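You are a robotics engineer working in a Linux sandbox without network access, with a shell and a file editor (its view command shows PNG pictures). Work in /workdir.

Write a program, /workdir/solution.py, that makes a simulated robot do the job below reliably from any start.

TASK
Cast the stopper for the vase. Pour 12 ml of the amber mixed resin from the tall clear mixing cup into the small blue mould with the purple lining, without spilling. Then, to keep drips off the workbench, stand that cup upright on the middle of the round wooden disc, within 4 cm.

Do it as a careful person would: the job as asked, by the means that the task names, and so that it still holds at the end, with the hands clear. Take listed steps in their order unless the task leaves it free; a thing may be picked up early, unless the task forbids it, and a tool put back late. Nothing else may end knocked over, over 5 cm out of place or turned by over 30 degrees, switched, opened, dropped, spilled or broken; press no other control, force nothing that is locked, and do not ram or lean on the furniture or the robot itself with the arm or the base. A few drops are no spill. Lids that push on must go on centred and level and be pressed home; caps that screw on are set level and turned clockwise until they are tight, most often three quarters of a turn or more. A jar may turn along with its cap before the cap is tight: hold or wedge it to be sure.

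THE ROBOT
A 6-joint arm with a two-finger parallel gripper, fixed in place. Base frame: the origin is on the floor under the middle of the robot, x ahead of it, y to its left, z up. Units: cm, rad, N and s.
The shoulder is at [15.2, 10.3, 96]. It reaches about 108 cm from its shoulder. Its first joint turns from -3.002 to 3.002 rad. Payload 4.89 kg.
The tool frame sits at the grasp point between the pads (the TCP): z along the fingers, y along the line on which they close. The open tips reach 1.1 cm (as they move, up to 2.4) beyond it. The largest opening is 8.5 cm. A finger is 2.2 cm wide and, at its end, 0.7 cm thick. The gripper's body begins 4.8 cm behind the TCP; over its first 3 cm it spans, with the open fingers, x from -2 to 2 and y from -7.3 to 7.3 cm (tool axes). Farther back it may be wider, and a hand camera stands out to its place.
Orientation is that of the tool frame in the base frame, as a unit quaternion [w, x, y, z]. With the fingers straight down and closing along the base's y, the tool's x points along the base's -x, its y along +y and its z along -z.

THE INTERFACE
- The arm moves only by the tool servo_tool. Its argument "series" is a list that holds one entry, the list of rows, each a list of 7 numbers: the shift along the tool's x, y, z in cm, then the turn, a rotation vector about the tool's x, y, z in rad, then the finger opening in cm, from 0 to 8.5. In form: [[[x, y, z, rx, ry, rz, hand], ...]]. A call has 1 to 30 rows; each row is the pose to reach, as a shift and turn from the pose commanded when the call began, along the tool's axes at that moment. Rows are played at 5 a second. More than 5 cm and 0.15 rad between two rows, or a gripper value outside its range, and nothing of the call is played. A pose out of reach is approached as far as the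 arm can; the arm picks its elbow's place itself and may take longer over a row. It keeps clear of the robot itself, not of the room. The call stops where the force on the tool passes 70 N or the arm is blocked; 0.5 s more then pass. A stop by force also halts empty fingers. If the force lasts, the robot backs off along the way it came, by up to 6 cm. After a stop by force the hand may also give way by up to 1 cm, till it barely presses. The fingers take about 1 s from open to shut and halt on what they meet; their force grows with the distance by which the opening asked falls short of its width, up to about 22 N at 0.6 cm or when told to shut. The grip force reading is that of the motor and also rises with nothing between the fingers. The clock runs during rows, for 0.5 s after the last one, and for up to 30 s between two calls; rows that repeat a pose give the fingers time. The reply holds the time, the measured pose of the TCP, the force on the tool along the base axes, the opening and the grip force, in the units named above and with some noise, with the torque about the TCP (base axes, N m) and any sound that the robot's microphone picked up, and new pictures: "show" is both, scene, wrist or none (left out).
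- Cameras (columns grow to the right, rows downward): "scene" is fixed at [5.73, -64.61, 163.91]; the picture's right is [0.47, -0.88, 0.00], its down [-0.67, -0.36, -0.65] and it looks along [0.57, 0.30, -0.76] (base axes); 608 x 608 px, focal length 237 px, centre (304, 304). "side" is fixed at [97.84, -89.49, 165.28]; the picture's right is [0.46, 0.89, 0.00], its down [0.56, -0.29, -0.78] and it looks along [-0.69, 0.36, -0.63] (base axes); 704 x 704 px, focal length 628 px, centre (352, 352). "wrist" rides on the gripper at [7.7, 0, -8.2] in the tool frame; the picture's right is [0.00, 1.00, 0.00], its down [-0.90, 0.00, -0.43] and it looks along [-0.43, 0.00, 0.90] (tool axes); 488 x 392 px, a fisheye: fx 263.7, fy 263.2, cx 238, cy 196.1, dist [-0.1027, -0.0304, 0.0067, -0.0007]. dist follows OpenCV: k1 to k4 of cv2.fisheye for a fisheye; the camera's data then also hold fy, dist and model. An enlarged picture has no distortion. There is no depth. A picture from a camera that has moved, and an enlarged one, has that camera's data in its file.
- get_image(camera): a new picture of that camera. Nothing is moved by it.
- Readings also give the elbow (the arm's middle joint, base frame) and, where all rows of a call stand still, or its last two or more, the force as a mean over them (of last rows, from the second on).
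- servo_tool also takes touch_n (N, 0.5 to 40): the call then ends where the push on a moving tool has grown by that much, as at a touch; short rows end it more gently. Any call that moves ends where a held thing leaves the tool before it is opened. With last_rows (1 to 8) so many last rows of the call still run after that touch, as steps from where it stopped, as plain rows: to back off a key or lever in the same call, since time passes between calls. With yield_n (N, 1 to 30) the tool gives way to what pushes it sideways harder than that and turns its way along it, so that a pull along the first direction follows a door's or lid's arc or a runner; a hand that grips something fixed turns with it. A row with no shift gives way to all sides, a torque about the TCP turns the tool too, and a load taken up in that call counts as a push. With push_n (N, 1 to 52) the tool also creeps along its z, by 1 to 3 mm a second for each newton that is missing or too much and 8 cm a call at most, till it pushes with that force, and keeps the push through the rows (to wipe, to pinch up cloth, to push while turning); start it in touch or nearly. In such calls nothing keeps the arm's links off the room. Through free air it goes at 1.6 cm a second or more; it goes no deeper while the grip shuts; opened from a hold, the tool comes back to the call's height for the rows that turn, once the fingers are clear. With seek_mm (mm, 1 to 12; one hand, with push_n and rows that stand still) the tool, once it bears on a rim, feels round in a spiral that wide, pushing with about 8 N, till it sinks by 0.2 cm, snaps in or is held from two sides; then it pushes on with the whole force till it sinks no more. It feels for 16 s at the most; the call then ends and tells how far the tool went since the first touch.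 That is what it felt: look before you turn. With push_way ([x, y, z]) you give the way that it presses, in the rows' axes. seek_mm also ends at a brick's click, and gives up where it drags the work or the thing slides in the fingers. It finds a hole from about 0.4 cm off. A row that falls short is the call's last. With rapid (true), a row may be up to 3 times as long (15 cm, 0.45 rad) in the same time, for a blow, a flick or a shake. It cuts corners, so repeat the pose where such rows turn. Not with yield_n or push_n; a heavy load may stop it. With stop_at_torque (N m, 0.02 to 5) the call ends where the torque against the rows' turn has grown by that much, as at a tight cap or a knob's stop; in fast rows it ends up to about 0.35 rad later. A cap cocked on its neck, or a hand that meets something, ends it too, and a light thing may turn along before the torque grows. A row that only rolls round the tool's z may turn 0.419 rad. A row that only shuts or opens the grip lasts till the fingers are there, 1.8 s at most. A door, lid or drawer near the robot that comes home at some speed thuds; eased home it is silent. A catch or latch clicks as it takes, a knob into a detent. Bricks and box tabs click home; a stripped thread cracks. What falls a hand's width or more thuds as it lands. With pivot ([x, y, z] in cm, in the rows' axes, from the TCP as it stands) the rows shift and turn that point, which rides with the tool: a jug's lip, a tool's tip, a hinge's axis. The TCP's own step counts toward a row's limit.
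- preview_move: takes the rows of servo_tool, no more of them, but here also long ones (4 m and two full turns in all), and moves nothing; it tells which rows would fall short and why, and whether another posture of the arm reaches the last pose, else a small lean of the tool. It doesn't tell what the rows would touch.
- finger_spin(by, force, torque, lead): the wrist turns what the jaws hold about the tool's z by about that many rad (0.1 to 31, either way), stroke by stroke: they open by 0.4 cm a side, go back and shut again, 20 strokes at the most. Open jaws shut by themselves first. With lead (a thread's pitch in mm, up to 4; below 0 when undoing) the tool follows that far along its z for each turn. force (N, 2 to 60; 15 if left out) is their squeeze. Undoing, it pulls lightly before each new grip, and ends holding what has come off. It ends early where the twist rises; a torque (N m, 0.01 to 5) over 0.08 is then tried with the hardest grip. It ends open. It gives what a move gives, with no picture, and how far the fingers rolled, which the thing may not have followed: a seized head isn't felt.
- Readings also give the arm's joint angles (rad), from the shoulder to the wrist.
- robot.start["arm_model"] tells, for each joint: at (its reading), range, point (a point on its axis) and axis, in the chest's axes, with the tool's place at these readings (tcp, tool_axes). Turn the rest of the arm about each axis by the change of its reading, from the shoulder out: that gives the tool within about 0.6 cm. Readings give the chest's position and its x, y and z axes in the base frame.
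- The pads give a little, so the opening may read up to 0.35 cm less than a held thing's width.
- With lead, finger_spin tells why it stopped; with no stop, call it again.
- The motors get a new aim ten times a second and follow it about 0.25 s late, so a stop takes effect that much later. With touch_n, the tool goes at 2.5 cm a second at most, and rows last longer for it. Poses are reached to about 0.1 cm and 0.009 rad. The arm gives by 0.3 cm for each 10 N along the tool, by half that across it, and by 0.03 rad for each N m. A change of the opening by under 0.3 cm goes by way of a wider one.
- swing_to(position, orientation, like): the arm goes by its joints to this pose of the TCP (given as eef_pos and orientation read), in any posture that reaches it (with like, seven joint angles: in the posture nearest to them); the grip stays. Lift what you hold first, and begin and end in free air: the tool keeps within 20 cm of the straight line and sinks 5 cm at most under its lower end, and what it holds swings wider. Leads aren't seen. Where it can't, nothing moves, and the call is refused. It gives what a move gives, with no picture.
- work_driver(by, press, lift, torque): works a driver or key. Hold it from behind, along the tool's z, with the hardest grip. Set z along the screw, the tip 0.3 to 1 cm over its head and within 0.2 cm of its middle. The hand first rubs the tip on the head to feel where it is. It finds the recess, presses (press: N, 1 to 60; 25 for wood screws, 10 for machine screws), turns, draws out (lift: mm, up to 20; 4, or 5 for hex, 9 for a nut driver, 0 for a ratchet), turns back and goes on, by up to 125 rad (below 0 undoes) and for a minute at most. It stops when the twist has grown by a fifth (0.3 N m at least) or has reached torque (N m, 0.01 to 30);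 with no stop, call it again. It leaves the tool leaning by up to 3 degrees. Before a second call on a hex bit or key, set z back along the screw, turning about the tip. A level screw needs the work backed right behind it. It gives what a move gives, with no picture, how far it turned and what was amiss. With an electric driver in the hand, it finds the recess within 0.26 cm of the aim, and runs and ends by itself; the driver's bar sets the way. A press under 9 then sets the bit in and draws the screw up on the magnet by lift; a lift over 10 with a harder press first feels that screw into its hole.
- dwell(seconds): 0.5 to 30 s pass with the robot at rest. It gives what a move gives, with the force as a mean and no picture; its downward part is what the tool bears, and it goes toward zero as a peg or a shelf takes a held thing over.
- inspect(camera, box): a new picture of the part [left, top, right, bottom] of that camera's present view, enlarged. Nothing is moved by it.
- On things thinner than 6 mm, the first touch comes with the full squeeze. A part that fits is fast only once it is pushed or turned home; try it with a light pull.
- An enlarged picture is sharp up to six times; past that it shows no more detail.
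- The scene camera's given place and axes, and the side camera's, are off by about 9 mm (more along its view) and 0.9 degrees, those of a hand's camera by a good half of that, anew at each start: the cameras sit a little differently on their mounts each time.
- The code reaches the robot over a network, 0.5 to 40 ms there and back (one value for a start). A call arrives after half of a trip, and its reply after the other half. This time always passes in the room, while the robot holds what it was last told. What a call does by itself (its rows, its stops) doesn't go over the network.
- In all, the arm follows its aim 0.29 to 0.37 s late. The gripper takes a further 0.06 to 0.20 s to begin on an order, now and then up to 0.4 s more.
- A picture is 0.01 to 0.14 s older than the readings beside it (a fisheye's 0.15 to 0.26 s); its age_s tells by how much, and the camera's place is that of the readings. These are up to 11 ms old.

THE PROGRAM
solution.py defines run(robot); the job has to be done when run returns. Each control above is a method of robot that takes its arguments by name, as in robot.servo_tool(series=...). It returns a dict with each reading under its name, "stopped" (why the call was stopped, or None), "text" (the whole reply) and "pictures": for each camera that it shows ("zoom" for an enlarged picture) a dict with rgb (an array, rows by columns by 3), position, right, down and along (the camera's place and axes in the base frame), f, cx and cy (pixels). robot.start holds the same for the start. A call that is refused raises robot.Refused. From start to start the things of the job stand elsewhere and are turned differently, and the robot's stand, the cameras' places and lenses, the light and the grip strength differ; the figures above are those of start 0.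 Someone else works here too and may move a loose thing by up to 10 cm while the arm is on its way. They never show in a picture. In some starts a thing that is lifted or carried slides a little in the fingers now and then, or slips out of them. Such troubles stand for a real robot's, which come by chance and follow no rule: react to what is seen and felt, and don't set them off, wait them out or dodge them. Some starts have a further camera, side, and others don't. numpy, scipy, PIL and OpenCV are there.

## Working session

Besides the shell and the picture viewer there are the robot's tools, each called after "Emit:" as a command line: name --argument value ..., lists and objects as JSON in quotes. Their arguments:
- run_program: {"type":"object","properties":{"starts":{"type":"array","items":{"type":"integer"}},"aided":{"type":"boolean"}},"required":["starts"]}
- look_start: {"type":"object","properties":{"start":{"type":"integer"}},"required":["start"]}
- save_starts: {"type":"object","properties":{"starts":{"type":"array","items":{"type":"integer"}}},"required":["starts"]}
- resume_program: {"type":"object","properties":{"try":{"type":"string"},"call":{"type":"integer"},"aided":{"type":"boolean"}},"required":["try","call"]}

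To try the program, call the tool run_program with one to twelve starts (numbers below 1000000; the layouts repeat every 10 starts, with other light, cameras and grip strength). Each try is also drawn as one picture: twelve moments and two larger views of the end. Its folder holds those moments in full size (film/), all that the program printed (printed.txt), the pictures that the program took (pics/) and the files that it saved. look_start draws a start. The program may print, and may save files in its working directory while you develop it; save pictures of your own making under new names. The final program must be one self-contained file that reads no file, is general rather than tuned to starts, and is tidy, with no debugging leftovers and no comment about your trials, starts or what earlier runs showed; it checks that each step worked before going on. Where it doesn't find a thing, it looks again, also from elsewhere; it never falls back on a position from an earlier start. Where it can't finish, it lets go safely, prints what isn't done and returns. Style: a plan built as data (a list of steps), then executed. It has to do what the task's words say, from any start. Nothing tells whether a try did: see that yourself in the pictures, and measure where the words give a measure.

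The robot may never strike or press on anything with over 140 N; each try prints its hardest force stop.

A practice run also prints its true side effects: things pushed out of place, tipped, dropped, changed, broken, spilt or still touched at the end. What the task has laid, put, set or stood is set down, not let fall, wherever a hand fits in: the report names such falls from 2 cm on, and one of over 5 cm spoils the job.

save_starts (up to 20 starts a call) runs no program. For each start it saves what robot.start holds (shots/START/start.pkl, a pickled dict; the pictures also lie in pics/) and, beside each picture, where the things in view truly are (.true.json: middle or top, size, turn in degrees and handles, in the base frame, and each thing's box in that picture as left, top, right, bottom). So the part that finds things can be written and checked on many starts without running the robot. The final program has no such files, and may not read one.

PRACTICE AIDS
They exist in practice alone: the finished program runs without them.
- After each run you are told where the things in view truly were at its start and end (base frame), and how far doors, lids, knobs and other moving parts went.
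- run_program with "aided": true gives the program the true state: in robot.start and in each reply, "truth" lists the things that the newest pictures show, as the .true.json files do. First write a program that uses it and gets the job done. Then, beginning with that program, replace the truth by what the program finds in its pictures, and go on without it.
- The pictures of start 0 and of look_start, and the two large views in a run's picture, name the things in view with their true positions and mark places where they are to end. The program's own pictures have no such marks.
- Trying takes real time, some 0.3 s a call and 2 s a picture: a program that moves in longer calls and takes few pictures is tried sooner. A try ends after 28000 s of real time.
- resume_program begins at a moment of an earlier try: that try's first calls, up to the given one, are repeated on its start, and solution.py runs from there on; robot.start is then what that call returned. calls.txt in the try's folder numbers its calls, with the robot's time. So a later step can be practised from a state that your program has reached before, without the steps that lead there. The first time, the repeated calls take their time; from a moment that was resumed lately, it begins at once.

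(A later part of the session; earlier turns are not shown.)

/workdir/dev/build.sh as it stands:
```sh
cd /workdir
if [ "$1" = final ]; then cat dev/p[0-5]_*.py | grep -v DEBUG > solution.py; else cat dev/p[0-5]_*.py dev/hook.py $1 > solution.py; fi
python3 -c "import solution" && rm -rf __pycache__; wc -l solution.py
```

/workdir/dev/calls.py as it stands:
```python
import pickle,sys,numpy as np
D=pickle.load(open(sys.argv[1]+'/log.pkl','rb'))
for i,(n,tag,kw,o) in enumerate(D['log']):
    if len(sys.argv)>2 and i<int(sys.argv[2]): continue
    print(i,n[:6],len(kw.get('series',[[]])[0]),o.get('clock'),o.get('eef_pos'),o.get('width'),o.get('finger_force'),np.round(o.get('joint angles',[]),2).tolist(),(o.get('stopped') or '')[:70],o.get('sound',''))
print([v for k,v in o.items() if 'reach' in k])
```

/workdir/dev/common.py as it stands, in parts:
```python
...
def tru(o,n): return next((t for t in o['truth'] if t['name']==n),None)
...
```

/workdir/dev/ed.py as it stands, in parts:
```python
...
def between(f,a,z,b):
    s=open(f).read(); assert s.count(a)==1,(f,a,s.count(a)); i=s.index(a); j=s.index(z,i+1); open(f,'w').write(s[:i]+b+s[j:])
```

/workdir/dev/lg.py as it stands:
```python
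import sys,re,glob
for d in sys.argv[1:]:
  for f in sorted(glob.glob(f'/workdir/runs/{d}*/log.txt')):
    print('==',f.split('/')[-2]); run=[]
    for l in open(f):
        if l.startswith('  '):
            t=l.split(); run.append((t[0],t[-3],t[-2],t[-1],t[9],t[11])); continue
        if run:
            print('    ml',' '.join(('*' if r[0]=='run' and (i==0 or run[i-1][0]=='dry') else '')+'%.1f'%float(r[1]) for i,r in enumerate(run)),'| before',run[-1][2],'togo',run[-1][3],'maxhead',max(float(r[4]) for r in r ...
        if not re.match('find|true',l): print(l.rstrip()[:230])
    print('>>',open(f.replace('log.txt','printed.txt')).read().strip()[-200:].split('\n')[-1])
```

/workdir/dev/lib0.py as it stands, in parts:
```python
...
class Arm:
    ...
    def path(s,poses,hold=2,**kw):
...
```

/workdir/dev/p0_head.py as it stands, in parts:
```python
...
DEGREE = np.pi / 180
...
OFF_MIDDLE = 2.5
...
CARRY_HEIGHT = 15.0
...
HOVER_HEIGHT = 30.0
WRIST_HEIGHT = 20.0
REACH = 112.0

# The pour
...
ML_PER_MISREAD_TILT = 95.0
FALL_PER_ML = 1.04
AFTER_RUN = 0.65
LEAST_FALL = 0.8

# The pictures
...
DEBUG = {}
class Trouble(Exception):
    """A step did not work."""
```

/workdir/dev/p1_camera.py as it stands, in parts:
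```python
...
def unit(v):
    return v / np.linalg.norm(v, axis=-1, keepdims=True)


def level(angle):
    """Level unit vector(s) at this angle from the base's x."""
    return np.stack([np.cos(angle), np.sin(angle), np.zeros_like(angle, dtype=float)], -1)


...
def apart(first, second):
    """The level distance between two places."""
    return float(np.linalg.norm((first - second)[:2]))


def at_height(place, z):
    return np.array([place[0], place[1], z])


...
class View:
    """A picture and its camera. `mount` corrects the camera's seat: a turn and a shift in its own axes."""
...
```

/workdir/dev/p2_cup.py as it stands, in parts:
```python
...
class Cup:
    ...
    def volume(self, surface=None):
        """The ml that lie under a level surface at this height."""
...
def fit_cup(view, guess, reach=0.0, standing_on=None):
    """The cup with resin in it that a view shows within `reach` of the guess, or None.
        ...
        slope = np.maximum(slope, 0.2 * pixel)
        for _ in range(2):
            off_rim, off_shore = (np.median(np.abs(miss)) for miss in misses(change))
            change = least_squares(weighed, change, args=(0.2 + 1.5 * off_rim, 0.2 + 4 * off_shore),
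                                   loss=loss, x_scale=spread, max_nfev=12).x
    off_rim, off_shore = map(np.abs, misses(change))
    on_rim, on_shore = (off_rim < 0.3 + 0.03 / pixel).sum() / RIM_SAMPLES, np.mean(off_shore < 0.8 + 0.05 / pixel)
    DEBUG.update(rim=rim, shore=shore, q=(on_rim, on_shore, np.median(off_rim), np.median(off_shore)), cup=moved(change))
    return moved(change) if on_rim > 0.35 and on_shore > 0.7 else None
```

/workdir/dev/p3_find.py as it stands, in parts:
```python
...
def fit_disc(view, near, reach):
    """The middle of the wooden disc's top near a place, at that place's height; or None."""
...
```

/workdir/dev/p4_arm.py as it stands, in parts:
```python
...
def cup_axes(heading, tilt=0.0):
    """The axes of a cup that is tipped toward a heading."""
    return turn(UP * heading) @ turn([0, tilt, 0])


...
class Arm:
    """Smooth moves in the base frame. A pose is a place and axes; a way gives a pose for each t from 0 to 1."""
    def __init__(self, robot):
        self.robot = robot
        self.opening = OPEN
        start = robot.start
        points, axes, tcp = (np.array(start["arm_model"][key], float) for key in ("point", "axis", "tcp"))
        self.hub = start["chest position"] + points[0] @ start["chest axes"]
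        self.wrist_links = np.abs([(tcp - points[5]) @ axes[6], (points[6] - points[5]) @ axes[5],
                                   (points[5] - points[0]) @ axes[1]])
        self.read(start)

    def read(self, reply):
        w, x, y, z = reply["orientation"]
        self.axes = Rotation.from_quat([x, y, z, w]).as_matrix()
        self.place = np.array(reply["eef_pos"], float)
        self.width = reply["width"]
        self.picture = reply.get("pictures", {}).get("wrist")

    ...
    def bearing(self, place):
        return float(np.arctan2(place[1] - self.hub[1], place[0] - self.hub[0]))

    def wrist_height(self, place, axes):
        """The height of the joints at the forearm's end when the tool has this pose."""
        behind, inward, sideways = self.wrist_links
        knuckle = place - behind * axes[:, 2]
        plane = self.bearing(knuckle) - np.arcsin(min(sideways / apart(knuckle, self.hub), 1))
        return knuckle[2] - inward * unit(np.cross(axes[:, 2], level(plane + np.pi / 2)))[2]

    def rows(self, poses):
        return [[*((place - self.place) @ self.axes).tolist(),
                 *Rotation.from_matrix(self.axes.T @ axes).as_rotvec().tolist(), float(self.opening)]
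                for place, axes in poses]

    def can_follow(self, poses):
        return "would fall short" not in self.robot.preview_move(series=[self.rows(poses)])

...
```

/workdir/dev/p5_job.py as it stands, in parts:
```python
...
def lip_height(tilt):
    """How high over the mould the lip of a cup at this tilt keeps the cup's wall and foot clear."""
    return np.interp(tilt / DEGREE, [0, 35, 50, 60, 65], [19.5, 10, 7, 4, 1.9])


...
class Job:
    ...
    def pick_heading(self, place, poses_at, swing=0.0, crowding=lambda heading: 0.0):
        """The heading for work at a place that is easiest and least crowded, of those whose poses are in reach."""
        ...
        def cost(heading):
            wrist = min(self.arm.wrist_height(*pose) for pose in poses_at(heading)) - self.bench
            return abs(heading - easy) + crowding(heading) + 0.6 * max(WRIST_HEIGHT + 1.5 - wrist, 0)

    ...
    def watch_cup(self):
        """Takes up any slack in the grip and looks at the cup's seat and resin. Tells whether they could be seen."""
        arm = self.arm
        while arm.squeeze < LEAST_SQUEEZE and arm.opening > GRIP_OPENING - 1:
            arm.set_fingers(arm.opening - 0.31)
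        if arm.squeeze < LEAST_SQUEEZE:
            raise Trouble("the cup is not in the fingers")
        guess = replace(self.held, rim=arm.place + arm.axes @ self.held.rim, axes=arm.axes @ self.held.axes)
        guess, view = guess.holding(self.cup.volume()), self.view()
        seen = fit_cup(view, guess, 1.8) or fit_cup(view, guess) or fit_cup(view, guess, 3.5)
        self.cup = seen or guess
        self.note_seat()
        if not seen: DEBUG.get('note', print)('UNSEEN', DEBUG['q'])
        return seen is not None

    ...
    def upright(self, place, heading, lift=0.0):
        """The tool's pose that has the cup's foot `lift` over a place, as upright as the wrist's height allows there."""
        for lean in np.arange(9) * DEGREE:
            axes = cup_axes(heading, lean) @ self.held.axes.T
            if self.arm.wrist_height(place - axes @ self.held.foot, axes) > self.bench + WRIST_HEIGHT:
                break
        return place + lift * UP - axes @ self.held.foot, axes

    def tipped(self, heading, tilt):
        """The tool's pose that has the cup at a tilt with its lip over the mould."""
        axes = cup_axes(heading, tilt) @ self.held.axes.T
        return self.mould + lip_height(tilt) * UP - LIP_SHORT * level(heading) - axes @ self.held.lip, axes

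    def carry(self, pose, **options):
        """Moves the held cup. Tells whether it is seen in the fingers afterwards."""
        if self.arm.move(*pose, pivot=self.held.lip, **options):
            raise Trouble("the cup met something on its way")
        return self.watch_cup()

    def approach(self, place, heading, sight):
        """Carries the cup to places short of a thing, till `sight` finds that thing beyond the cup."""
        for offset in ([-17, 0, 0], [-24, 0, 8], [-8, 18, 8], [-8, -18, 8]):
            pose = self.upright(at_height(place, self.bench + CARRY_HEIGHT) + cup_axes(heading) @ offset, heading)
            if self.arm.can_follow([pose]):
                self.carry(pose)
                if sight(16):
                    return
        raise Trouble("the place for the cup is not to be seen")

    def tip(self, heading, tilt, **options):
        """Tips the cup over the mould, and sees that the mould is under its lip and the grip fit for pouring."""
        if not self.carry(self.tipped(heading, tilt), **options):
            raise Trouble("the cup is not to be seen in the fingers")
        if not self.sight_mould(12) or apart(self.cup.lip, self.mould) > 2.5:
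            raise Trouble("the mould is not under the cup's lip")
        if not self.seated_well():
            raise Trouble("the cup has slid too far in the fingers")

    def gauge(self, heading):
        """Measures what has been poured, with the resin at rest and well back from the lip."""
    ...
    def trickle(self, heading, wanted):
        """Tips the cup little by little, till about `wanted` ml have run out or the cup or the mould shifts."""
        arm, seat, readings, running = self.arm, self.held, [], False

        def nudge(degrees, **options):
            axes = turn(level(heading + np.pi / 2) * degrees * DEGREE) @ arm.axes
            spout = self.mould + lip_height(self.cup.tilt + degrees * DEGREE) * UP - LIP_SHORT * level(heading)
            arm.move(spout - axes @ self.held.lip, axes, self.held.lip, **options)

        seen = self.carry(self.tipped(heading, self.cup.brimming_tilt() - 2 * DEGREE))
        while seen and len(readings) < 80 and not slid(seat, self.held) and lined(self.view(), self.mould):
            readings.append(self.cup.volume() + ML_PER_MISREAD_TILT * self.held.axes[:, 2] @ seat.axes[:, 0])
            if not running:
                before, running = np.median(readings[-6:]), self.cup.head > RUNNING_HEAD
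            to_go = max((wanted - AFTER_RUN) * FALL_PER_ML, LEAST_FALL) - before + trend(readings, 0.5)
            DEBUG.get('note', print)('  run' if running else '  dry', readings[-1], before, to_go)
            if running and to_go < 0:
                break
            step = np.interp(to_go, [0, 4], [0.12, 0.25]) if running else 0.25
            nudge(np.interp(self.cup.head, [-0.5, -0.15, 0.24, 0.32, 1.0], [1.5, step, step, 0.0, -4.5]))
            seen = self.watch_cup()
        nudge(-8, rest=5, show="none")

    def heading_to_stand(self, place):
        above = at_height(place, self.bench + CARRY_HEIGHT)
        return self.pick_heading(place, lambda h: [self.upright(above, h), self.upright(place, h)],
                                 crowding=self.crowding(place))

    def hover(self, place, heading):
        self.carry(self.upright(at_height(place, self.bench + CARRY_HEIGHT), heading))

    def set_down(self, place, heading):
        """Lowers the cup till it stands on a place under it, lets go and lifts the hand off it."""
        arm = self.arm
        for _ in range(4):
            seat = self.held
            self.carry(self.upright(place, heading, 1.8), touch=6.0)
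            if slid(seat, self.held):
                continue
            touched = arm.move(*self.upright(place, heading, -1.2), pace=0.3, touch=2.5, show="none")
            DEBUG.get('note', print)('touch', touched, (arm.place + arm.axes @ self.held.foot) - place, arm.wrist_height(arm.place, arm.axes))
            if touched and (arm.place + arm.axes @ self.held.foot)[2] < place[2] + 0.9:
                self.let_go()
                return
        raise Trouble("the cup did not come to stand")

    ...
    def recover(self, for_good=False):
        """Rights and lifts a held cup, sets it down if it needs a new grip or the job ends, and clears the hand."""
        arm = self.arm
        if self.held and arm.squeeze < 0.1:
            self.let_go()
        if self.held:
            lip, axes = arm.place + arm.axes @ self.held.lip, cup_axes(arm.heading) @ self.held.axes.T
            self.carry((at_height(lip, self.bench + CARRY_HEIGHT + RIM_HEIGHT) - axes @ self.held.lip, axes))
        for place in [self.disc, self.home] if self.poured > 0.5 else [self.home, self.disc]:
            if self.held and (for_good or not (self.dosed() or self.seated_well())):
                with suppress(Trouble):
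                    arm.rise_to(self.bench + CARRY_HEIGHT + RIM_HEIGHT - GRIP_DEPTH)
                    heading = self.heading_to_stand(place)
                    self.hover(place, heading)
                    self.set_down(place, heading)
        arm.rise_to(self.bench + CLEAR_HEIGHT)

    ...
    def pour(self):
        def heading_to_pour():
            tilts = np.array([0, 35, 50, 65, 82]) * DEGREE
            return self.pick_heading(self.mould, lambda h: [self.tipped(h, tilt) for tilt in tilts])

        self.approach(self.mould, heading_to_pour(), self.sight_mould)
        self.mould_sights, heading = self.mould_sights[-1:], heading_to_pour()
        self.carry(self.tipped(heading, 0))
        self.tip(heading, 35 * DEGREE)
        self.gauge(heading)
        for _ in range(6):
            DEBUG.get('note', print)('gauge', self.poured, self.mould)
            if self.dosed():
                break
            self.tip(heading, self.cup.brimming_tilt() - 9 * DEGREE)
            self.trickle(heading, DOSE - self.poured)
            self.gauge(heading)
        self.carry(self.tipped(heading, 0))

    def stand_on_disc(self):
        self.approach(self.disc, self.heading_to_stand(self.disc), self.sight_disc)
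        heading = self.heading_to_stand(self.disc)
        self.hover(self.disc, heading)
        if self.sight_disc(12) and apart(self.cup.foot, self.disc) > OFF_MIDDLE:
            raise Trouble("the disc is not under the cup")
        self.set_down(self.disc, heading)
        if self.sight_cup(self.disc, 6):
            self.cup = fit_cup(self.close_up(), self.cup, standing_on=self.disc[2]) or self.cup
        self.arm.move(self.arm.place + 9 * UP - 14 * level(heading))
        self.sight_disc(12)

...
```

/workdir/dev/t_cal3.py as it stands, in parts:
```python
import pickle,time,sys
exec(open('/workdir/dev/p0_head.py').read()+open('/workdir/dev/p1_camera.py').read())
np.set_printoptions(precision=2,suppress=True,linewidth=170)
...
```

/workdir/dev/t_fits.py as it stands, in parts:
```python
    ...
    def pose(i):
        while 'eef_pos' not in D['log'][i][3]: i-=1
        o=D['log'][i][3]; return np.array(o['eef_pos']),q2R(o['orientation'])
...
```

```bash
cd /workdir && python3 - <<'E'
import sys; sys.path.insert(0,'dev'); from ed import *
sub('dev/p2_cup.py','on_rim > 0.35 and','on_rim > 0.3 and')
A='dev/p4_arm.py'; J='dev/p5_job.py'; H='dev/p0_head.py'
sub(A,'''        self.read(start)
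''','''        self.long_links = np.linalg.norm(np.cross([points[3] - points[1], points[4] - points[3]], axes[1]), axis=1)
        self.read(start)
''')
between(A,'    def wrist_height','    def rows(','''    def wrist(self, place, axes):
        """Where the forearm ends when the tool has this pose."""
        behind, inward, sideways = self.wrist_links
        knuckle = place - behind * axes[:, 2]
        left = level(self.bearing(knuckle) + np.arccos(min(sideways / apart(knuckle, self.hub), 1)))
        return knuckle - inward * unit(np.cross(axes[:, 2], left)) - sideways * left

    def elbow_back(self, place, axes):
        """How far the elbow stands out behind the first joint when the tool has this pose."""
        (upper, fore), span = self.long_links, self.wrist(place, axes) - self.hub
        length = np.linalg.norm(span)
        bend = np.arccos(np.clip((upper ** 2 + length ** 2 - fore ** 2) / (2 * upper * length), -1, 1))
        return -upper * np.cos(np.arcsin(span[2] / length) + bend)

''')
sub(A,'''        return "would fall short" not in self.robot.preview_move(series=[self.rows(poses)])''','''        """Whether these poses are in reach, with the elbow kept out of the room behind the robot."""
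        return (all(self.elbow_back(*pose) < ELBOW_ROOM for pose in poses)
                and "would fall short" not in self.robot.preview_move(series=[self.rows(poses)]))''')
sub(J,'self.arm.wrist_height(*pose) for pose','self.arm.wrist(*pose)[2] for pose')
sub(J,'self.arm.wrist_height(place - axes @ self.held.foot, axes) >','self.arm.wrist(place - axes @ self.held.foot, axes)[2] >')
sub(J,'arm.wrist_height(arm.place, arm.axes))','arm.wrist(arm.place, arm.axes))')
sub(J,'[0, 35, 50, 60, 65], [19.5, 10, 7, 4, 1.9]','[20, 45, 50, 60, 65], [18.5, 16, 7, 4, 1.9]')
sub(J,'''        seen = fit_cup(view, guess, 1.8) or fit_cup(view, guess) or fit_cup(view, guess, 3.5)
''','''        fits = (fit_cup(view, guess, reach) for reach in (1.8, 0.0, 3.5))
        seen = next((cup for cup in fits if cup and abs(cup.volume() - guess.volume()) < 8), None)
''')
between(J,'    def approach(','    def tip(','''    def approach(self, pose, heading, offsets, sight):
        """Carries the cup to a pose, with one offset after another, till `sight` finds the thing that it goes to."""
        for offset in offsets:
            place, axes = pose(heading)
            place = place + cup_axes(heading) @ offset
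            if self.arm.can_follow([(place, axes)]):
                self.carry((place, axes))
                if sight(16):
                    return
        raise Trouble("the place for the cup is not to be seen")

''')
between(J,'''        def heading_to_pour():''','''        self.gauge(heading)
        for _''','''        def heading_to_pour():
            tilts = np.array([20, 45, 50, 65, 82]) * DEGREE
            return self.pick_heading(self.mould, lambda h: [self.tipped(h, tilt) for tilt in tilts])

        self.approach(lambda h: self.tipped(h, 45 * DEGREE), heading_to_pour(),
                      ([0, 0, 0], [-7, 0, 2], [7, 0, 2], [0, 8, 6]), self.sight_mould)
        self.mould_sights, heading = self.mould_sights[-1:], heading_to_pour()
        if apart(self.tipped(heading, 45 * DEGREE)[0], self.arm.place) > 2:
            self.tip(heading, 45 * DEGREE)
''')
sub(J,'''            self.gauge(heading)
        self.carry(self.tipped(heading, 0))''','''            self.gauge(heading)
        self.carry(self.tipped(heading, 20 * DEGREE))''')
between(J,'    def heading_to_stand','    def set_down','''    def hovering(self, place, heading):
        return self.upright(at_height(place, self.bench + CARRY_HEIGHT), heading)

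    def heading_to_stand(self, place):
        return self.pick_heading(place, lambda h: [self.hovering(place, h), self.upright(place, h)],
                                 crowding=self.crowding(place))

''')
sub(J,'self.hover(place, heading)','self.carry(self.hovering(place, heading))')
between(J,'''        self.approach(self.disc,''','''        self.set_down(self.disc, heading)''','''        heading = self.heading_to_stand(self.disc)
        self.approach(lambda h: self.hovering(self.disc, h), heading,
                      ([0, 0, 0], [-16, 0, 0], [-8, 16, 6], [-8, -16, 6]), self.sight_disc)
        if apart(self.cup.foot, self.disc) > OFF_MIDDLE:
            heading = self.heading_to_stand(self.disc)
            self.carry(self.hovering(self.disc, heading))
''')
sub(J,'max((wanted - AFTER_RUN) * FALL_PER_ML, LEAST_FALL)','max(wanted * FALL_PER_ML, LEAST_FALL)')
sub(H,'''95.0
FALL_PER_ML = 1.04
AFTER_RUN = 0.65
LEAST_FALL = 0.8''','''80.0
FALL_PER_ML = 1.02
LEAST_FALL = 1.2''')
sub(H,'WRIST_HEIGHT = 20.0\n','WRIST_HEIGHT = 20.0\nELBOW_ROOM = 14.0\n')
E
cat > dev/t_tmp.py <<'E'
exec(open('/workdir/dev/common.py').read())
sys.path.insert(0,'dev'); from fk import fk
for r in sorted(glob.glob('runs/01[12]*')):
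  D=pickle.load(open(f'{r}/log.pkl','rb'))
  class R: start=D['log'][0][3]
  arm=Arm(R); E=[]
  for n,_,_,o in D['log']:
    if n in('servo_tool','start'): arm.read(o); E.append((np.abs(arm.wrist(arm.place,arm.axes)-fk(R.start,o['joint angles'])[0][4]).max(),arm.elbow_back(arm.place,arm.axes),-42.5*np.sin(o['joint angles'][1])))
  E=np.array(E); print(r,arm.long_links,E[:,0].max().round(2),np.abs(E[:,1]-E[:,2]).max().round(2),E[:6,1],E[:,1].max().round(1))
E
python3 dev/t_tmp.py; sh dev/build.sh
```

```text
runs/011_start22 [42.49 39.19] 0.75 0.08 [  9.29  -3.82  -9.91 -25.06 -15.04 -17.96] 9.3
runs/011_start24 [42.5  39.21] 0.77 0.09 [-32.57 -28.31  -5.33  -7.   -15.39  -3.84] 7.6
runs/012_start22 [42.49 39.19] 0.74 0.07 [  9.29  -3.65 -10.56 -24.74 -14.98 -16.69] 9.3
runs/012_start24 [42.5  39.21] 0.75 0.19 [-32.57 -28.39  -5.24  -7.06 -15.31  -3.73] 23.4
runs/012_start26 [42.5 39.2] 0.73 0.07 [ -0.79 -11.92  -8.45 -10.45 -14.64  -7.71] 4.5
runs/012_start28 [42.5 39.2] 0.78 0.09 [ 12.32  -3.64  -9.65 -23.54 -11.65 -13.35] 12.3
1134 solution.py
```

```bash
cd /workdir && python3 - <<'E'
import sys; sys.path.insert(0,'dev'); from ed import *
sub('dev/p4_arm.py','''        return (all(self.elbow_back(*pose) < ELBOW_ROOM for''','''        room = max(ELBOW_ROOM, self.elbow_back(self.place, self.axes) + 1)
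        return (all(self.elbow_back(*pose) < room for''')
sub('dev/p0_head.py','ELBOW_ROOM = 14.0','ELBOW_ROOM = 15.0')
E
sh dev/build.sh; python3 -m pyflakes solution.py 2>&1 | head
```

```text
1135 solution.py
python3.13: No module named pyflakes
```

Emit:
run_program --starts '[24,29]' --aided true

```text
start 24: the program ran to its end; ended at 129 s after 69 calls; force stops 0; side effects: none; picture: runs/013_start24/film.png
truly, at the start (base frame, cm): mixing cup middle [21.7, -59.2, 94.7], turned -106.0 degrees; silicone mould middle [45.3, -39.8, 93.1], turned 0.0 degrees; round table top middle [26.9, -80.5, 90.9], turned -54.0 degrees; bottle cap middle [0.6, -62.8, 101.5], turned 40.0 degrees; mixing cup middle [-29.0, -87.0, 94.7], turned 40.0 degrees; resin bottle middle [0.6, -62.8, 96.0], turned 40.0 degrees; bottle cap middle [4.5, -57.4, 101.5], turned 40.0 degrees; stirring stick middle [2.0, -77.0, 90.1], turned 0.0 degrees; mixing cup middle [-40.0, -82.0, 94.7], turned 70.0 degrees; hardener bottle middle [4.5, -57.4, 96.0], turned 40.0 degrees; sheathing tape middle [-14.9, -44.8, 93.0], turned 58.0 degrees; putty scrap middle [10.0, -62.9, 90.1], turned 0.0 degrees; pot lid middle [-44.0, -55.0, 95.9], turned 0.0 degrees; stick tin middle [-50.0, -72.0, 93.4], turned 0.0 degrees; bead pot middle [-44.0, -55.0, 93.1], turned 0.0 degrees
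truly, at the end (base frame, cm): mixing cup middle [27.0, -80.4, 96.5], turned -119.0 degrees; silicone mould middle [45.3, -39.7, 93.1], turned 0.0 degrees; round table top middle [26.9, -80.5, 90.9], turned -54.0 degrees; bottle cap middle [0.6, -62.8, 101.5], turned 40.0 degrees; bottle cap middle [4.5, -57.4, 101.5], turned 40.0 degrees; resin bottle middle [0.6, -62.8, 96.0], turned 40.0 degrees; hardener bottle middle [4.5, -57.4, 96.0], turned 40.0 degrees; putty scrap middle [10.0, -62.9, 90.1], turned 0.0 degrees; stirring stick middle [2.0, -77.0, 90.1], turned 0.0 degrees; putty plug middle [49.5, -77.1, 100.7], turned 0.0 degrees; measuring cup middle [41.4, -57.5, 91.6], turned 20.0 degrees; vase middle [49.5, -77.1, 96.0], turned 0.0 degrees; masking tape middle [16.7, -37.0, 91.7], turned 10.0 degrees; measuring cup middle [48.2, -56.9, 91.6], turned 150.0 degrees
truly, parts that move: resin box lid turns from 0 (shut) to 170 (open) degrees: 36.5 at the start, 36.5 to 36.5 on the way, 36.5 at the end
Poured 12.1 ml; the cup stands 0.1 cm from the disc's middle.

start 29: the program ran to its end; ended at 139 s after 76 calls; force stops 0; side effects: none; picture: runs/013_start29/film.png
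truly, at the start (base frame, cm): mixing cup middle [24.1, -56.1, 94.7], turned -9.0 degrees; silicone mould middle [40.3, -39.8, 93.1], turned 0.0 degrees; round table top middle [20.1, -89.1, 90.9], turned -87.0 degrees; paper towel middle [34.6, -30.6, 89.6], its own corners [[18.3, -38.5, 90.0], [43.6, -46.2, 90.0], [50.9, -22.3, 89.9], [25.8, -19.3, 82.8]], 95% lying open; resin box lid middle [67.9, -42.4, 104.2], turned to 36.5 degrees (shut 0.0, open 170.0); crumpled cling film middle [39.8, -39.8, 91.8]; wood splint middle [33.4, -34.3, 90.2], turned 4.0 degrees; plywood offcut middle [44.1, -41.5, 90.6], turned 4.0 degrees; taped dowel middle [58.2, -36.2, 90.3], turned -97.0 degrees
truly, at the end (base frame, cm): mixing cup middle [20.2, -89.1, 96.5], turned -29.0 degrees; silicone mould middle [40.3, -39.7, 93.1], turned 0.0 degrees; round table top middle [20.1, -89.1, 90.9], turned -87.0 degrees; bottle cap middle [-4.4, -62.8, 101.5], turned 40.0 degrees; bottle cap middle [-0.5, -57.4, 101.5], turned 40.0 degrees; stirring stick middle [-3.0, -77.0, 90.1], turned 0.0 degrees; resin bottle middle [-4.4, -62.8, 96.0], turned 40.0 degrees; putty scrap middle [5.0, -62.9, 90.1], turned 0.0 degrees; hardener bottle middle [-0.5, -57.4, 96.0], turned 40.0 degrees; putty plug middle [44.5, -77.1, 100.7], turned 0.0 degrees; vase middle [44.5, -77.1, 96.0], turned 0.0 degrees; measuring cup middle [36.4, -57.5, 91.6], turned 20.0 degrees
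truly, parts that move: resin box lid turns from 0 (shut) to 170 (open) degrees: 36.5 at the start, 36.5 to 36.5 on the way, 36.5 at the end
Poured 12.2 ml; the cup stands 0.1 cm from the disc's middle.
```

```bash
cd /workdir; python3 dev/lg.py 013
```

```text
== 013_start24
pick up the cup #20 42.2 6.8 tilt 0.86 V 39.52 head -7.704 arm -0.36 [ 1.91  0.13 -1.84]
gauge #26 50.6 6.8 tilt 50.82 V 40.13 head -2.229 arm 50.62 [ 1.82  0.14 -1.78] 0.0 [ 45.37 -39.82  95.01]
    ml 35.3 35.0 36.1 36.0 35.4 35.0 35.3 35.8 35.8 35.6 34.3 *34.5 35.2 34.3 33.7 32.8 31.3 31.0 29.9 29.4 28.6 27.8 26.8 26.5 25.0 24.1 23.3 | before 35.45 togo -0.44 maxhead 0.222 arm 76.23
gauge #57 99.2 6.8 tilt 51.66 V 28.06 head -2.530 arm 51.55 [ 1.84  0.15 -1.77] 12.07 [ 45.39 -39.82  94.94]
pour 12 ml into the mould #58 103.0 6.84 tilt 19.61 V 27.52 head -6.512 arm 19.79 [ 1.92  0.12 -1.81]
touch #64 119.7 6.73 tilt 0.25 V 27.42 head -8.219 arm 0.56 [ 1.88  0.14 -1.84] True [-0.16 -0.01 -0.36] [  0.46 -60.41 111.03]
stand the cup on the middle of the disc #69 129.1 8.5 tilt 0.33 V 29.23 head -8.142 arm 0.56 [ 26.82 -80.46 101.14]
>> Poured 12.1 ml; the cup stands 0.1 cm from the disc's middle.
== 013_start29
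pick up the cup #23 42.7 6.8 tilt 0.51 V 40.42 head -7.694 arm -0.05 [ 2.07  0.17 -1.8 ]
gauge #29 50.7 6.8 tilt 50.73 V 39.90 head -2.247 arm 50.27 [ 2.01  0.24 -1.85] 0.0 [ 40.32 -39.96  94.81]
    ml 37.4 37.6 37.1 37.7 37.7 37.8 37.6 *37.1 36.7 36.9 37.1 36.5 35.5 35.1 34.2 33.1 32.7 31.4 30.9 29.5 28.4 27.5 26.9 26.5 26.1 25.9 24.4 | before 37.64 togo -0.89 maxhead 0.232 arm 76.91
gauge #60 101.1 6.8 tilt 50.74 V 27.67 head -2.665 arm 51.07 [ 1.99  0.21 -1.84] 12.22 [ 40.3  -39.95  94.75]
pour 12 ml into the mould #61 104.9 6.8 tilt 19.65 V 28.05 head -6.487 arm 20.51 [ 2.03  0.21 -1.86]
touch #71 129.6 6.82 tilt 0.21 V 27.84 head -8.205 arm 0.81 [ 2.06  0.2  -1.82] True [ 0.04 -0.03 -0.04] [ -4.65 -67.14 111.13]
stand the cup on the middle of the disc #76 139.2 8.51 tilt 0.30 V 29.04 head -8.152 arm 1.10 [ 20.   -89.27 101.  ]
>> Poured 12.2 ml; the cup stands 0.1 cm from the disc's middle.
```

View /workdir/runs/013_start29/film.png

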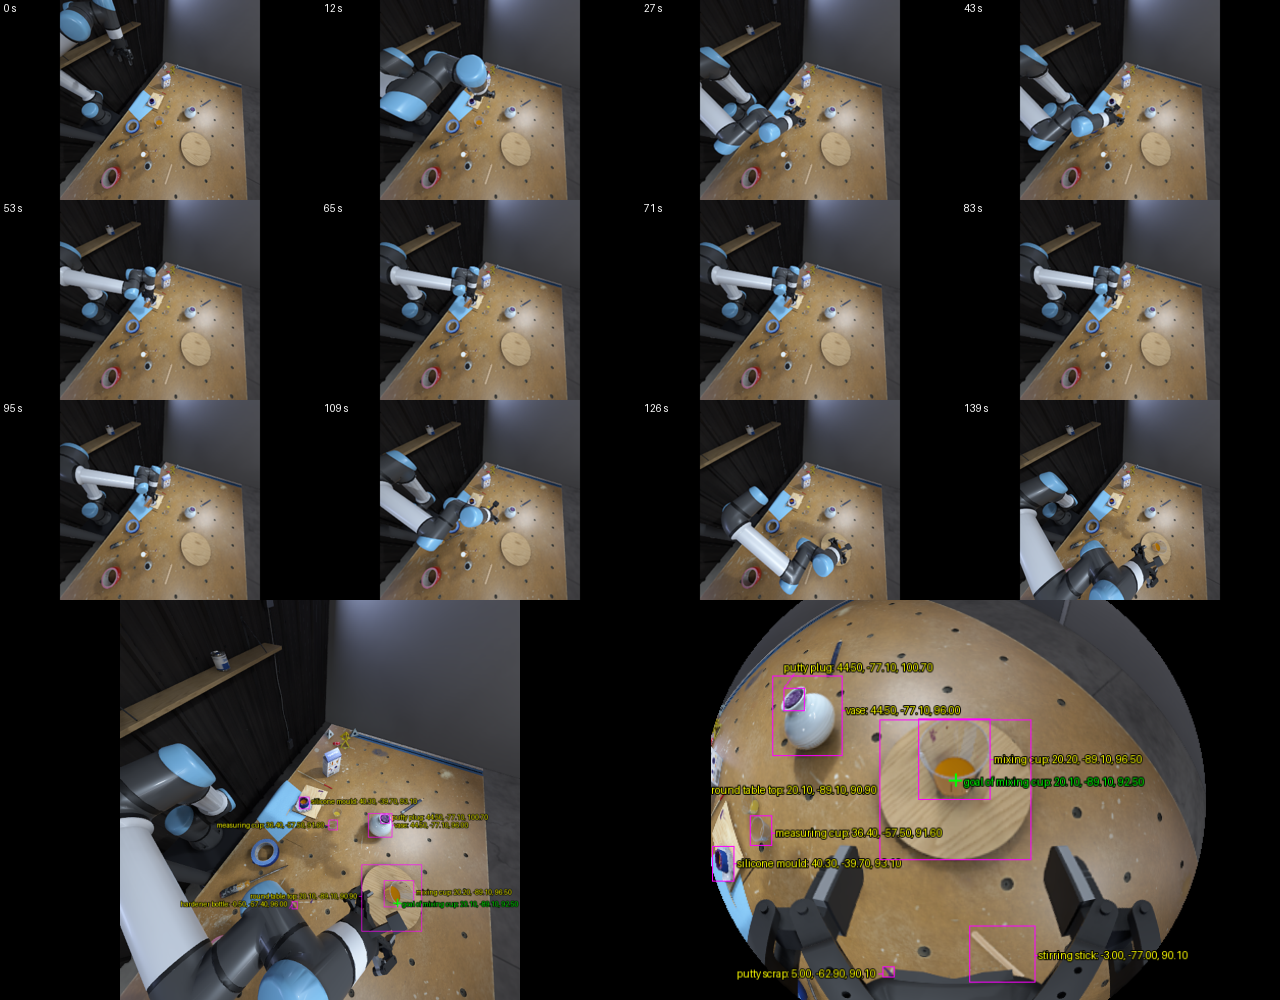

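```bash
cd /workdir && python3 dev/calls.py runs/013_start29 | cut -c1-110 | sed -n '1,30p;59,80p'; python3 dev/calls.py runs/013_start24 56 | cut -c1-110
```

```text
0 start 0 0.0 [43.02, -19.81, 128.91] 8.53 0.0 [-0.82, -0.15, 0.0, 1.33, 1.18, 1.57, -0.82]  
1 previe 10 None None None None []  
2 previe 10 None None None None []  
3 previe 10 None None None None []  
4 previe 10 None None None None []  
5 previe 10 None None None None []  
6 previe 10 None None None None []  
7 previe 10 None None None None []  
8 servo_ 20 7.1 [41.13, -37.11, 126.67] 8.53 0.1 [-1.12, 0.18, 0.0, 1.02, 0.99, 1.49, 0.38]  
9 servo_ 20 11.8 [31.6, -54.58, 124.38] 8.53 0.0 [-1.53, 0.2, 0.0, 1.13, 1.28, 1.14, 1.45]  
10 previe 10 None None None None []  
11 servo_ 11 15.2 [37.02, -43.13, 109.11] 8.53 0.0 [-1.31, 0.09, 0.0, 1.6, 1.57, 1.34, 1.09]  
12 previe 10 None None None None []  
13 servo_ 13 18.6 [19.02, -59.78, 112.7] 8.53 0.1 [-1.63, 0.3, 0.0, 1.25, 1.43, 1.44, 0.84]  
14 previe 10 None None None None []  
15 servo_ 15 22.6 [24.58, -55.95, 108.83] 8.53 0.1 [-1.79, 0.08, 0.0, 1.81, 1.87, 0.78, 1.55]  
16 previe 2 None None None None []  
17 servo_ 6 28.7 [24.71, -55.98, 108.83] 8.53 0.1 [-1.79, 0.03, 0.0, 1.91, 2.1, 0.8, 1.8]  
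18 servo_ 8 31.2 [24.03, -56.3, 101.91] 8.53 0.1 [-1.8, 0.12, 0.0, 2.01, 2.28, 0.8, 1.78]  
19 servo_ 7 34.6 [24.13, -56.31, 96.52] 8.53 0.1 [-1.8, 0.2, 0.0, 2.08, 2.44, 0.8, 1.78]  
20 servo_ 3 36.1 [24.0, -56.27, 96.42] 8.53 0.1 [-1.8, 0.2, 0.0, 2.08, 2.42, 0.8, 1.78]  
21 servo_ 3 37.8 [23.98, -56.23, 96.49] 6.84 11.2 [-1.8, 0.2, 0.0, 2.07, 2.41, 0.8, 1.78]  
22 servo_ 4 39.5 [24.02, -56.29, 97.61] 6.8 10.6 [-1.8, 0.18, 0.0, 2.07, 2.4, 0.8, 1.78]  
23 servo_ 11 42.7 [23.96, -56.21, 111.42] 6.8 10.4 [-1.8, 0.02, 0.0, 1.85, 2.02, 0.8, 1.78]  
24 previe 5 None None None None []  
25 previe 1 None None None None []  
26 servo_ 19 47.5 [35.77, -39.44, 111.84] 6.8 10.0 [-1.2, -0.03, 0.0, 1.66, 1.62, 1.57, 1.93]  
27 previe 5 None None None None []  
28 servo_ 11 50.7 [35.63, -39.63, 103.17] 6.8 10.7 [-1.16, 0.03, 0.0, 1.82, 1.82, 1.66, 1.97]  
29 inspec 0 None None None None []  
58 servo_ 9 98.1 [36.11, -39.84, 99.27] 6.8 9.6 [-1.03, 0.2, 0.0, 1.74, 1.71, 1.92, 2.15]  
59 servo_ 12 101.1 [35.53, -39.76, 103.0] 6.8 10.2 [-1.16, 0.04, 0.0, 1.81, 1.81, 1.66, 1.98]  
60 inspec 0 None None None None []  
61 servo_ 13 104.9 [35.51, -39.81, 112.09] 6.8 10.2 [-1.42, -0.15, 0.0, 1.84, 1.74, 1.14, 1.72]  
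62 previe 2 None None None None []  
63 previe 1 None None None None []  
64 servo_ 18 109.5 [27.89, -64.0, 111.71] 6.8 10.6 [-1.64, 0.24, 0.0, 1.53, 1.97, 1.0, 1.9]  
65 servo_ 18 113.7 [20.76, -88.52, 111.55] 6.8 9.4 [-1.72, 0.74, 0.0, 0.92, 2.12, 0.94, 2.29]  
66 previe 1 None None None None []  
67 servo_ 13 117.2 [8.55, -78.25, 111.49] 6.8 10.2 [-1.92, 0.47, 0.0, 1.32, 2.1, 0.86, 2.05]  
68 previe 2 None None None None []  
69 servo_ 12 120.6 [20.0, -88.87, 111.46] 6.8 10.1 [-1.73, 0.74, 0.0, 0.91, 2.13, 0.94, 2.29]  
70 servo_ 10 126.4 [19.97, -88.99, 100.2] 6.8 9.9 [-1.73, 0.81, 0.0, 1.08, 2.35, 0.93, 2.29]  
71 servo_ 18 129.6 [20.05, -88.98, 98.28] 6.82 10.4 [-1.73, 0.83, 0.0, 1.1, 2.4, 0.93, 2.29] stopped in row 12
72 servo_ 3 131.2 [20.05, -88.98, 98.28] 8.51 0.1 [-1.73, 0.83, 0.0, 1.1, 2.4, 0.93, 2.29]  
73 servo_ 3 132.7 [19.91, -89.08, 98.31] 8.51 0.1 [-1.73, 0.83, 0.0, 1.1, 2.39, 0.93, 2.29]  
74 servo_ 11 135.6 [19.95, -89.04, 106.23] 8.51 0.0 [-1.73, 0.77, 0.0, 0.99, 2.23, 0.93, 2.29]  
75 inspec 0 None None None None []  
76 servo_ 13 139.2 [9.5, -79.89, 115.28] 8.51 0.0 [-1.9, 0.49, 0.0, 1.19, 2.02, 0.87, 2.09]  
[]
56 servo_ 11 99.2 [40.7, -40.14, 103.22] 6.8 9.0 [-1.06, 0.12, 0.0, 1.72, 1.8, 1.68, 1.98]  
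57 inspec 0 None None None None []  
58 servo_ 13 103.0 [40.74, -40.09, 112.25] 6.84 9.1 [-1.32, -0.07, 0.0, 1.77, 1.77, 1.14, 1.75]  
59 previe 2 None None None None []  
60 previe 1 None None None None []  
61 servo_ 15 106.9 [34.02, -59.86, 112.08] 6.84 9.2 [-1.54, 0.19, 0.0, 1.59, 2.0, 1.0, 1.91]  
62 servo_ 15 110.5 [27.18, -80.66, 111.69] 6.84 9.2 [-1.66, 0.56, 0.0, 1.21, 2.22, 0.91, 2.24]  
63 servo_ 10 116.4 [26.95, -80.47, 100.43] 6.84 9.7 [-1.66, 0.64, 0.0, 1.38, 2.48, 0.92, 2.24]  
64 servo_ 18 119.7 [26.76, -80.43, 98.2] 6.73 7.4 [-1.66, 0.66, 0.0, 1.4, 2.52, 0.92, 2.24] stopped in row 13:
65 servo_ 3 121.3 [26.84, -80.43, 98.21] 8.5 0.0 [-1.66, 0.66, 0.0, 1.4, 2.52, 0.92, 2.24]  
66 servo_ 3 122.7 [26.83, -80.53, 98.29] 8.5 0.0 [-1.66, 0.66, 0.0, 1.4, 2.52, 0.92, 2.24]  
67 servo_ 11 125.5 [26.73, -80.45, 106.15] 8.5 0.0 [-1.66, 0.59, 0.0, 1.31, 2.35, 0.92, 2.24]  
68 inspec 0 None None None None []  
69 servo_ 13 129.1 [15.33, -72.37, 115.24] 8.5 0.2 [-1.86, 0.31, 0.0, 1.44, 2.06, 0.85, 2.0]  
[]
```

```bash
cd /workdir && cat > dev/t_tmp.py <<'E'
exec(open('/workdir/dev/common.py').read())
D=pickle.load(open('runs/013_start29/log.pkl','rb'))
for i in range(1,8): print(i,D['log'][i][3]['text'][:200])
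for r in sorted(glob.glob('runs/01[123]*')):
    D=pickle.load(open(f'{r}/log.pkl','rb'))
    disc=at_height(tru(D['log'][0][3],'round table top')['centre'],91.8); n=0
    for i,(_,_,_,o) in enumerate(D['log']):
        if o.get('pictures',{}).get('wrist') and 'eef_pos' in o and apart(np.array(o['eef_pos']),disc)<3 and o['eef_pos'][2]>109 and n<3:
            v=View(o['pictures']['wrist'],D['mount']); DEBUG['dq']=[]; n+=1
            f=fit_disc(v,disc,16); print(r,i,f is not None and f-disc,np.array(DEBUG['dq']).tolist())
E
python3 dev/t_tmp.py
```

```text
1 would fall short: row 9, 10 (row 9: joint 6 at its end (1 is at the shoulder); short by 1.1 cm and 1.361 rad; another posture of the arm reaches the last pose)
2 would fall short: row 9, 10 (row 9: joint 6 at its end (1 is at the shoulder); short by 0.9 cm and 1.187 rad; another posture of the arm reaches the last pose)
3 would fall short: row 10 (row 10: joint 6 at its end (1 is at the shoulder); short by 1.0 cm and 1.239 rad; another posture of the arm reaches the last pose)
4 would fall short: row 9, 10 (row 9: joint 6 at its end (1 is at the shoulder); short by 0.8 cm and 1.03 rad; another posture of the arm reaches the last pose)
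5 would fall short: row 10 (row 10: joint 6 at its end (1 is at the shoulder); short by 1.1 cm and 1.414 rad; another posture of the arm reaches the last pose)
6 would fall short: row 8, 9, 10 (row 8: joint 6 at its end (1 is at the shoulder); short by 0.9 cm and 1.222 rad; another posture of the arm reaches the last pose)
7 every row is in reach
runs/011_start22 81 [0.05 0.02 0.  ] [[12.3, 36.0, 95.0], [10.9, 41.0, 51.0]]
runs/011_start22 83 [ 0.01 -0.01  0.  ] [[12.0, 37.0, 96.0], [11.0, 45.0, 51.0]]
runs/011_start22 88 [ 0.02 -0.03  0.  ] [[11.4, 19.0, 97.0], [10.9, 47.0, 51.0]]
runs/011_start24 64 [-0.06 -0.07  0.  ] [[12.2, 30.0, 91.0], [10.9, 43.0, 46.0]]
runs/011_start24 67 [-0.12 -0.04  0.  ] [[11.6, 33.0, 93.0], [11.2, 24.0, 93.0], [11.0, 35.0, 38.0]]
runs/011_start24 72 [-0.1 -0.1  0. ] [[11.1, 24.0, 96.0], [10.8, 19.0, 94.0], [10.6, 26.0, 113.0], [11.2, 26.0, 104.0], [10.9, 34.0, 37.0]]
runs/012_start22 61 False [[11.2, 16.0, 91.0], [11.4, 22.0, 118.0], [11.4, 29.0, 112.0], [11.2, 8.0, 76.0]]
runs/012_start22 62 False [[11.1, 13.0, 117.0], [10.7, 13.0, 92.0]]
runs/012_start24 52 False [[11.4, 33.0, 116.0], [11.2, 33.0, 115.0]]
runs/012_start26 71 False [[11.0, 26.0, 92.0], [11.7, 23.0, 87.0], [11.4, 20.0, 84.0], [10.8, 22.0, 120.0]]
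runs/012_start28 90 [0.04 0.06 0.  ] [[11.1, 35.0, 84.0], [10.9, 40.0, 44.0]]
runs/013_start24 62 [-0.03 -0.07  0.  ] [[11.2, 34.0, 85.0], [10.9, 35.0, 38.0]]
runs/013_start29 65 False [[10.8, 25.0, 43.0], [11.7, 16.0, 96.0], [11.1, 13.0, 86.0], [10.9, 10.0, 77.0], [11.3, 24.0, 120.0]]
runs/013_start29 69 False [[10.8, 27.0, 43.0], [10.0, 16.0, 99.0], [11.1, 14.0, 86.0], [10.8, 10.0, 76.0], [11.1, 27.0, 120.0]]
```

```bash
cd /workdir && python3 - <<'E'
import sys; sys.path.insert(0,'dev'); from ed import *
between('dev/p4_arm.py','    def rows(','    def can_follow','''    def rows(self, poses):
        """Poses as rows from the present one, with turns that run on past half a circle."""
        rows, twist = [], np.zeros(3)
        for place, axes in poses:
            last, twist = twist, Rotation.from_matrix(self.axes.T @ axes).as_rotvec()
            if np.linalg.norm(twist - last) > 1.3 * np.pi:
                twist = twist - 2 * np.pi * unit(twist)
            rows.append([*((place - self.place) @ self.axes).tolist(), *twist.tolist(), float(self.opening)])
        return rows

''')
E
sh dev/build.sh
```

```text
1140 solution.py
```

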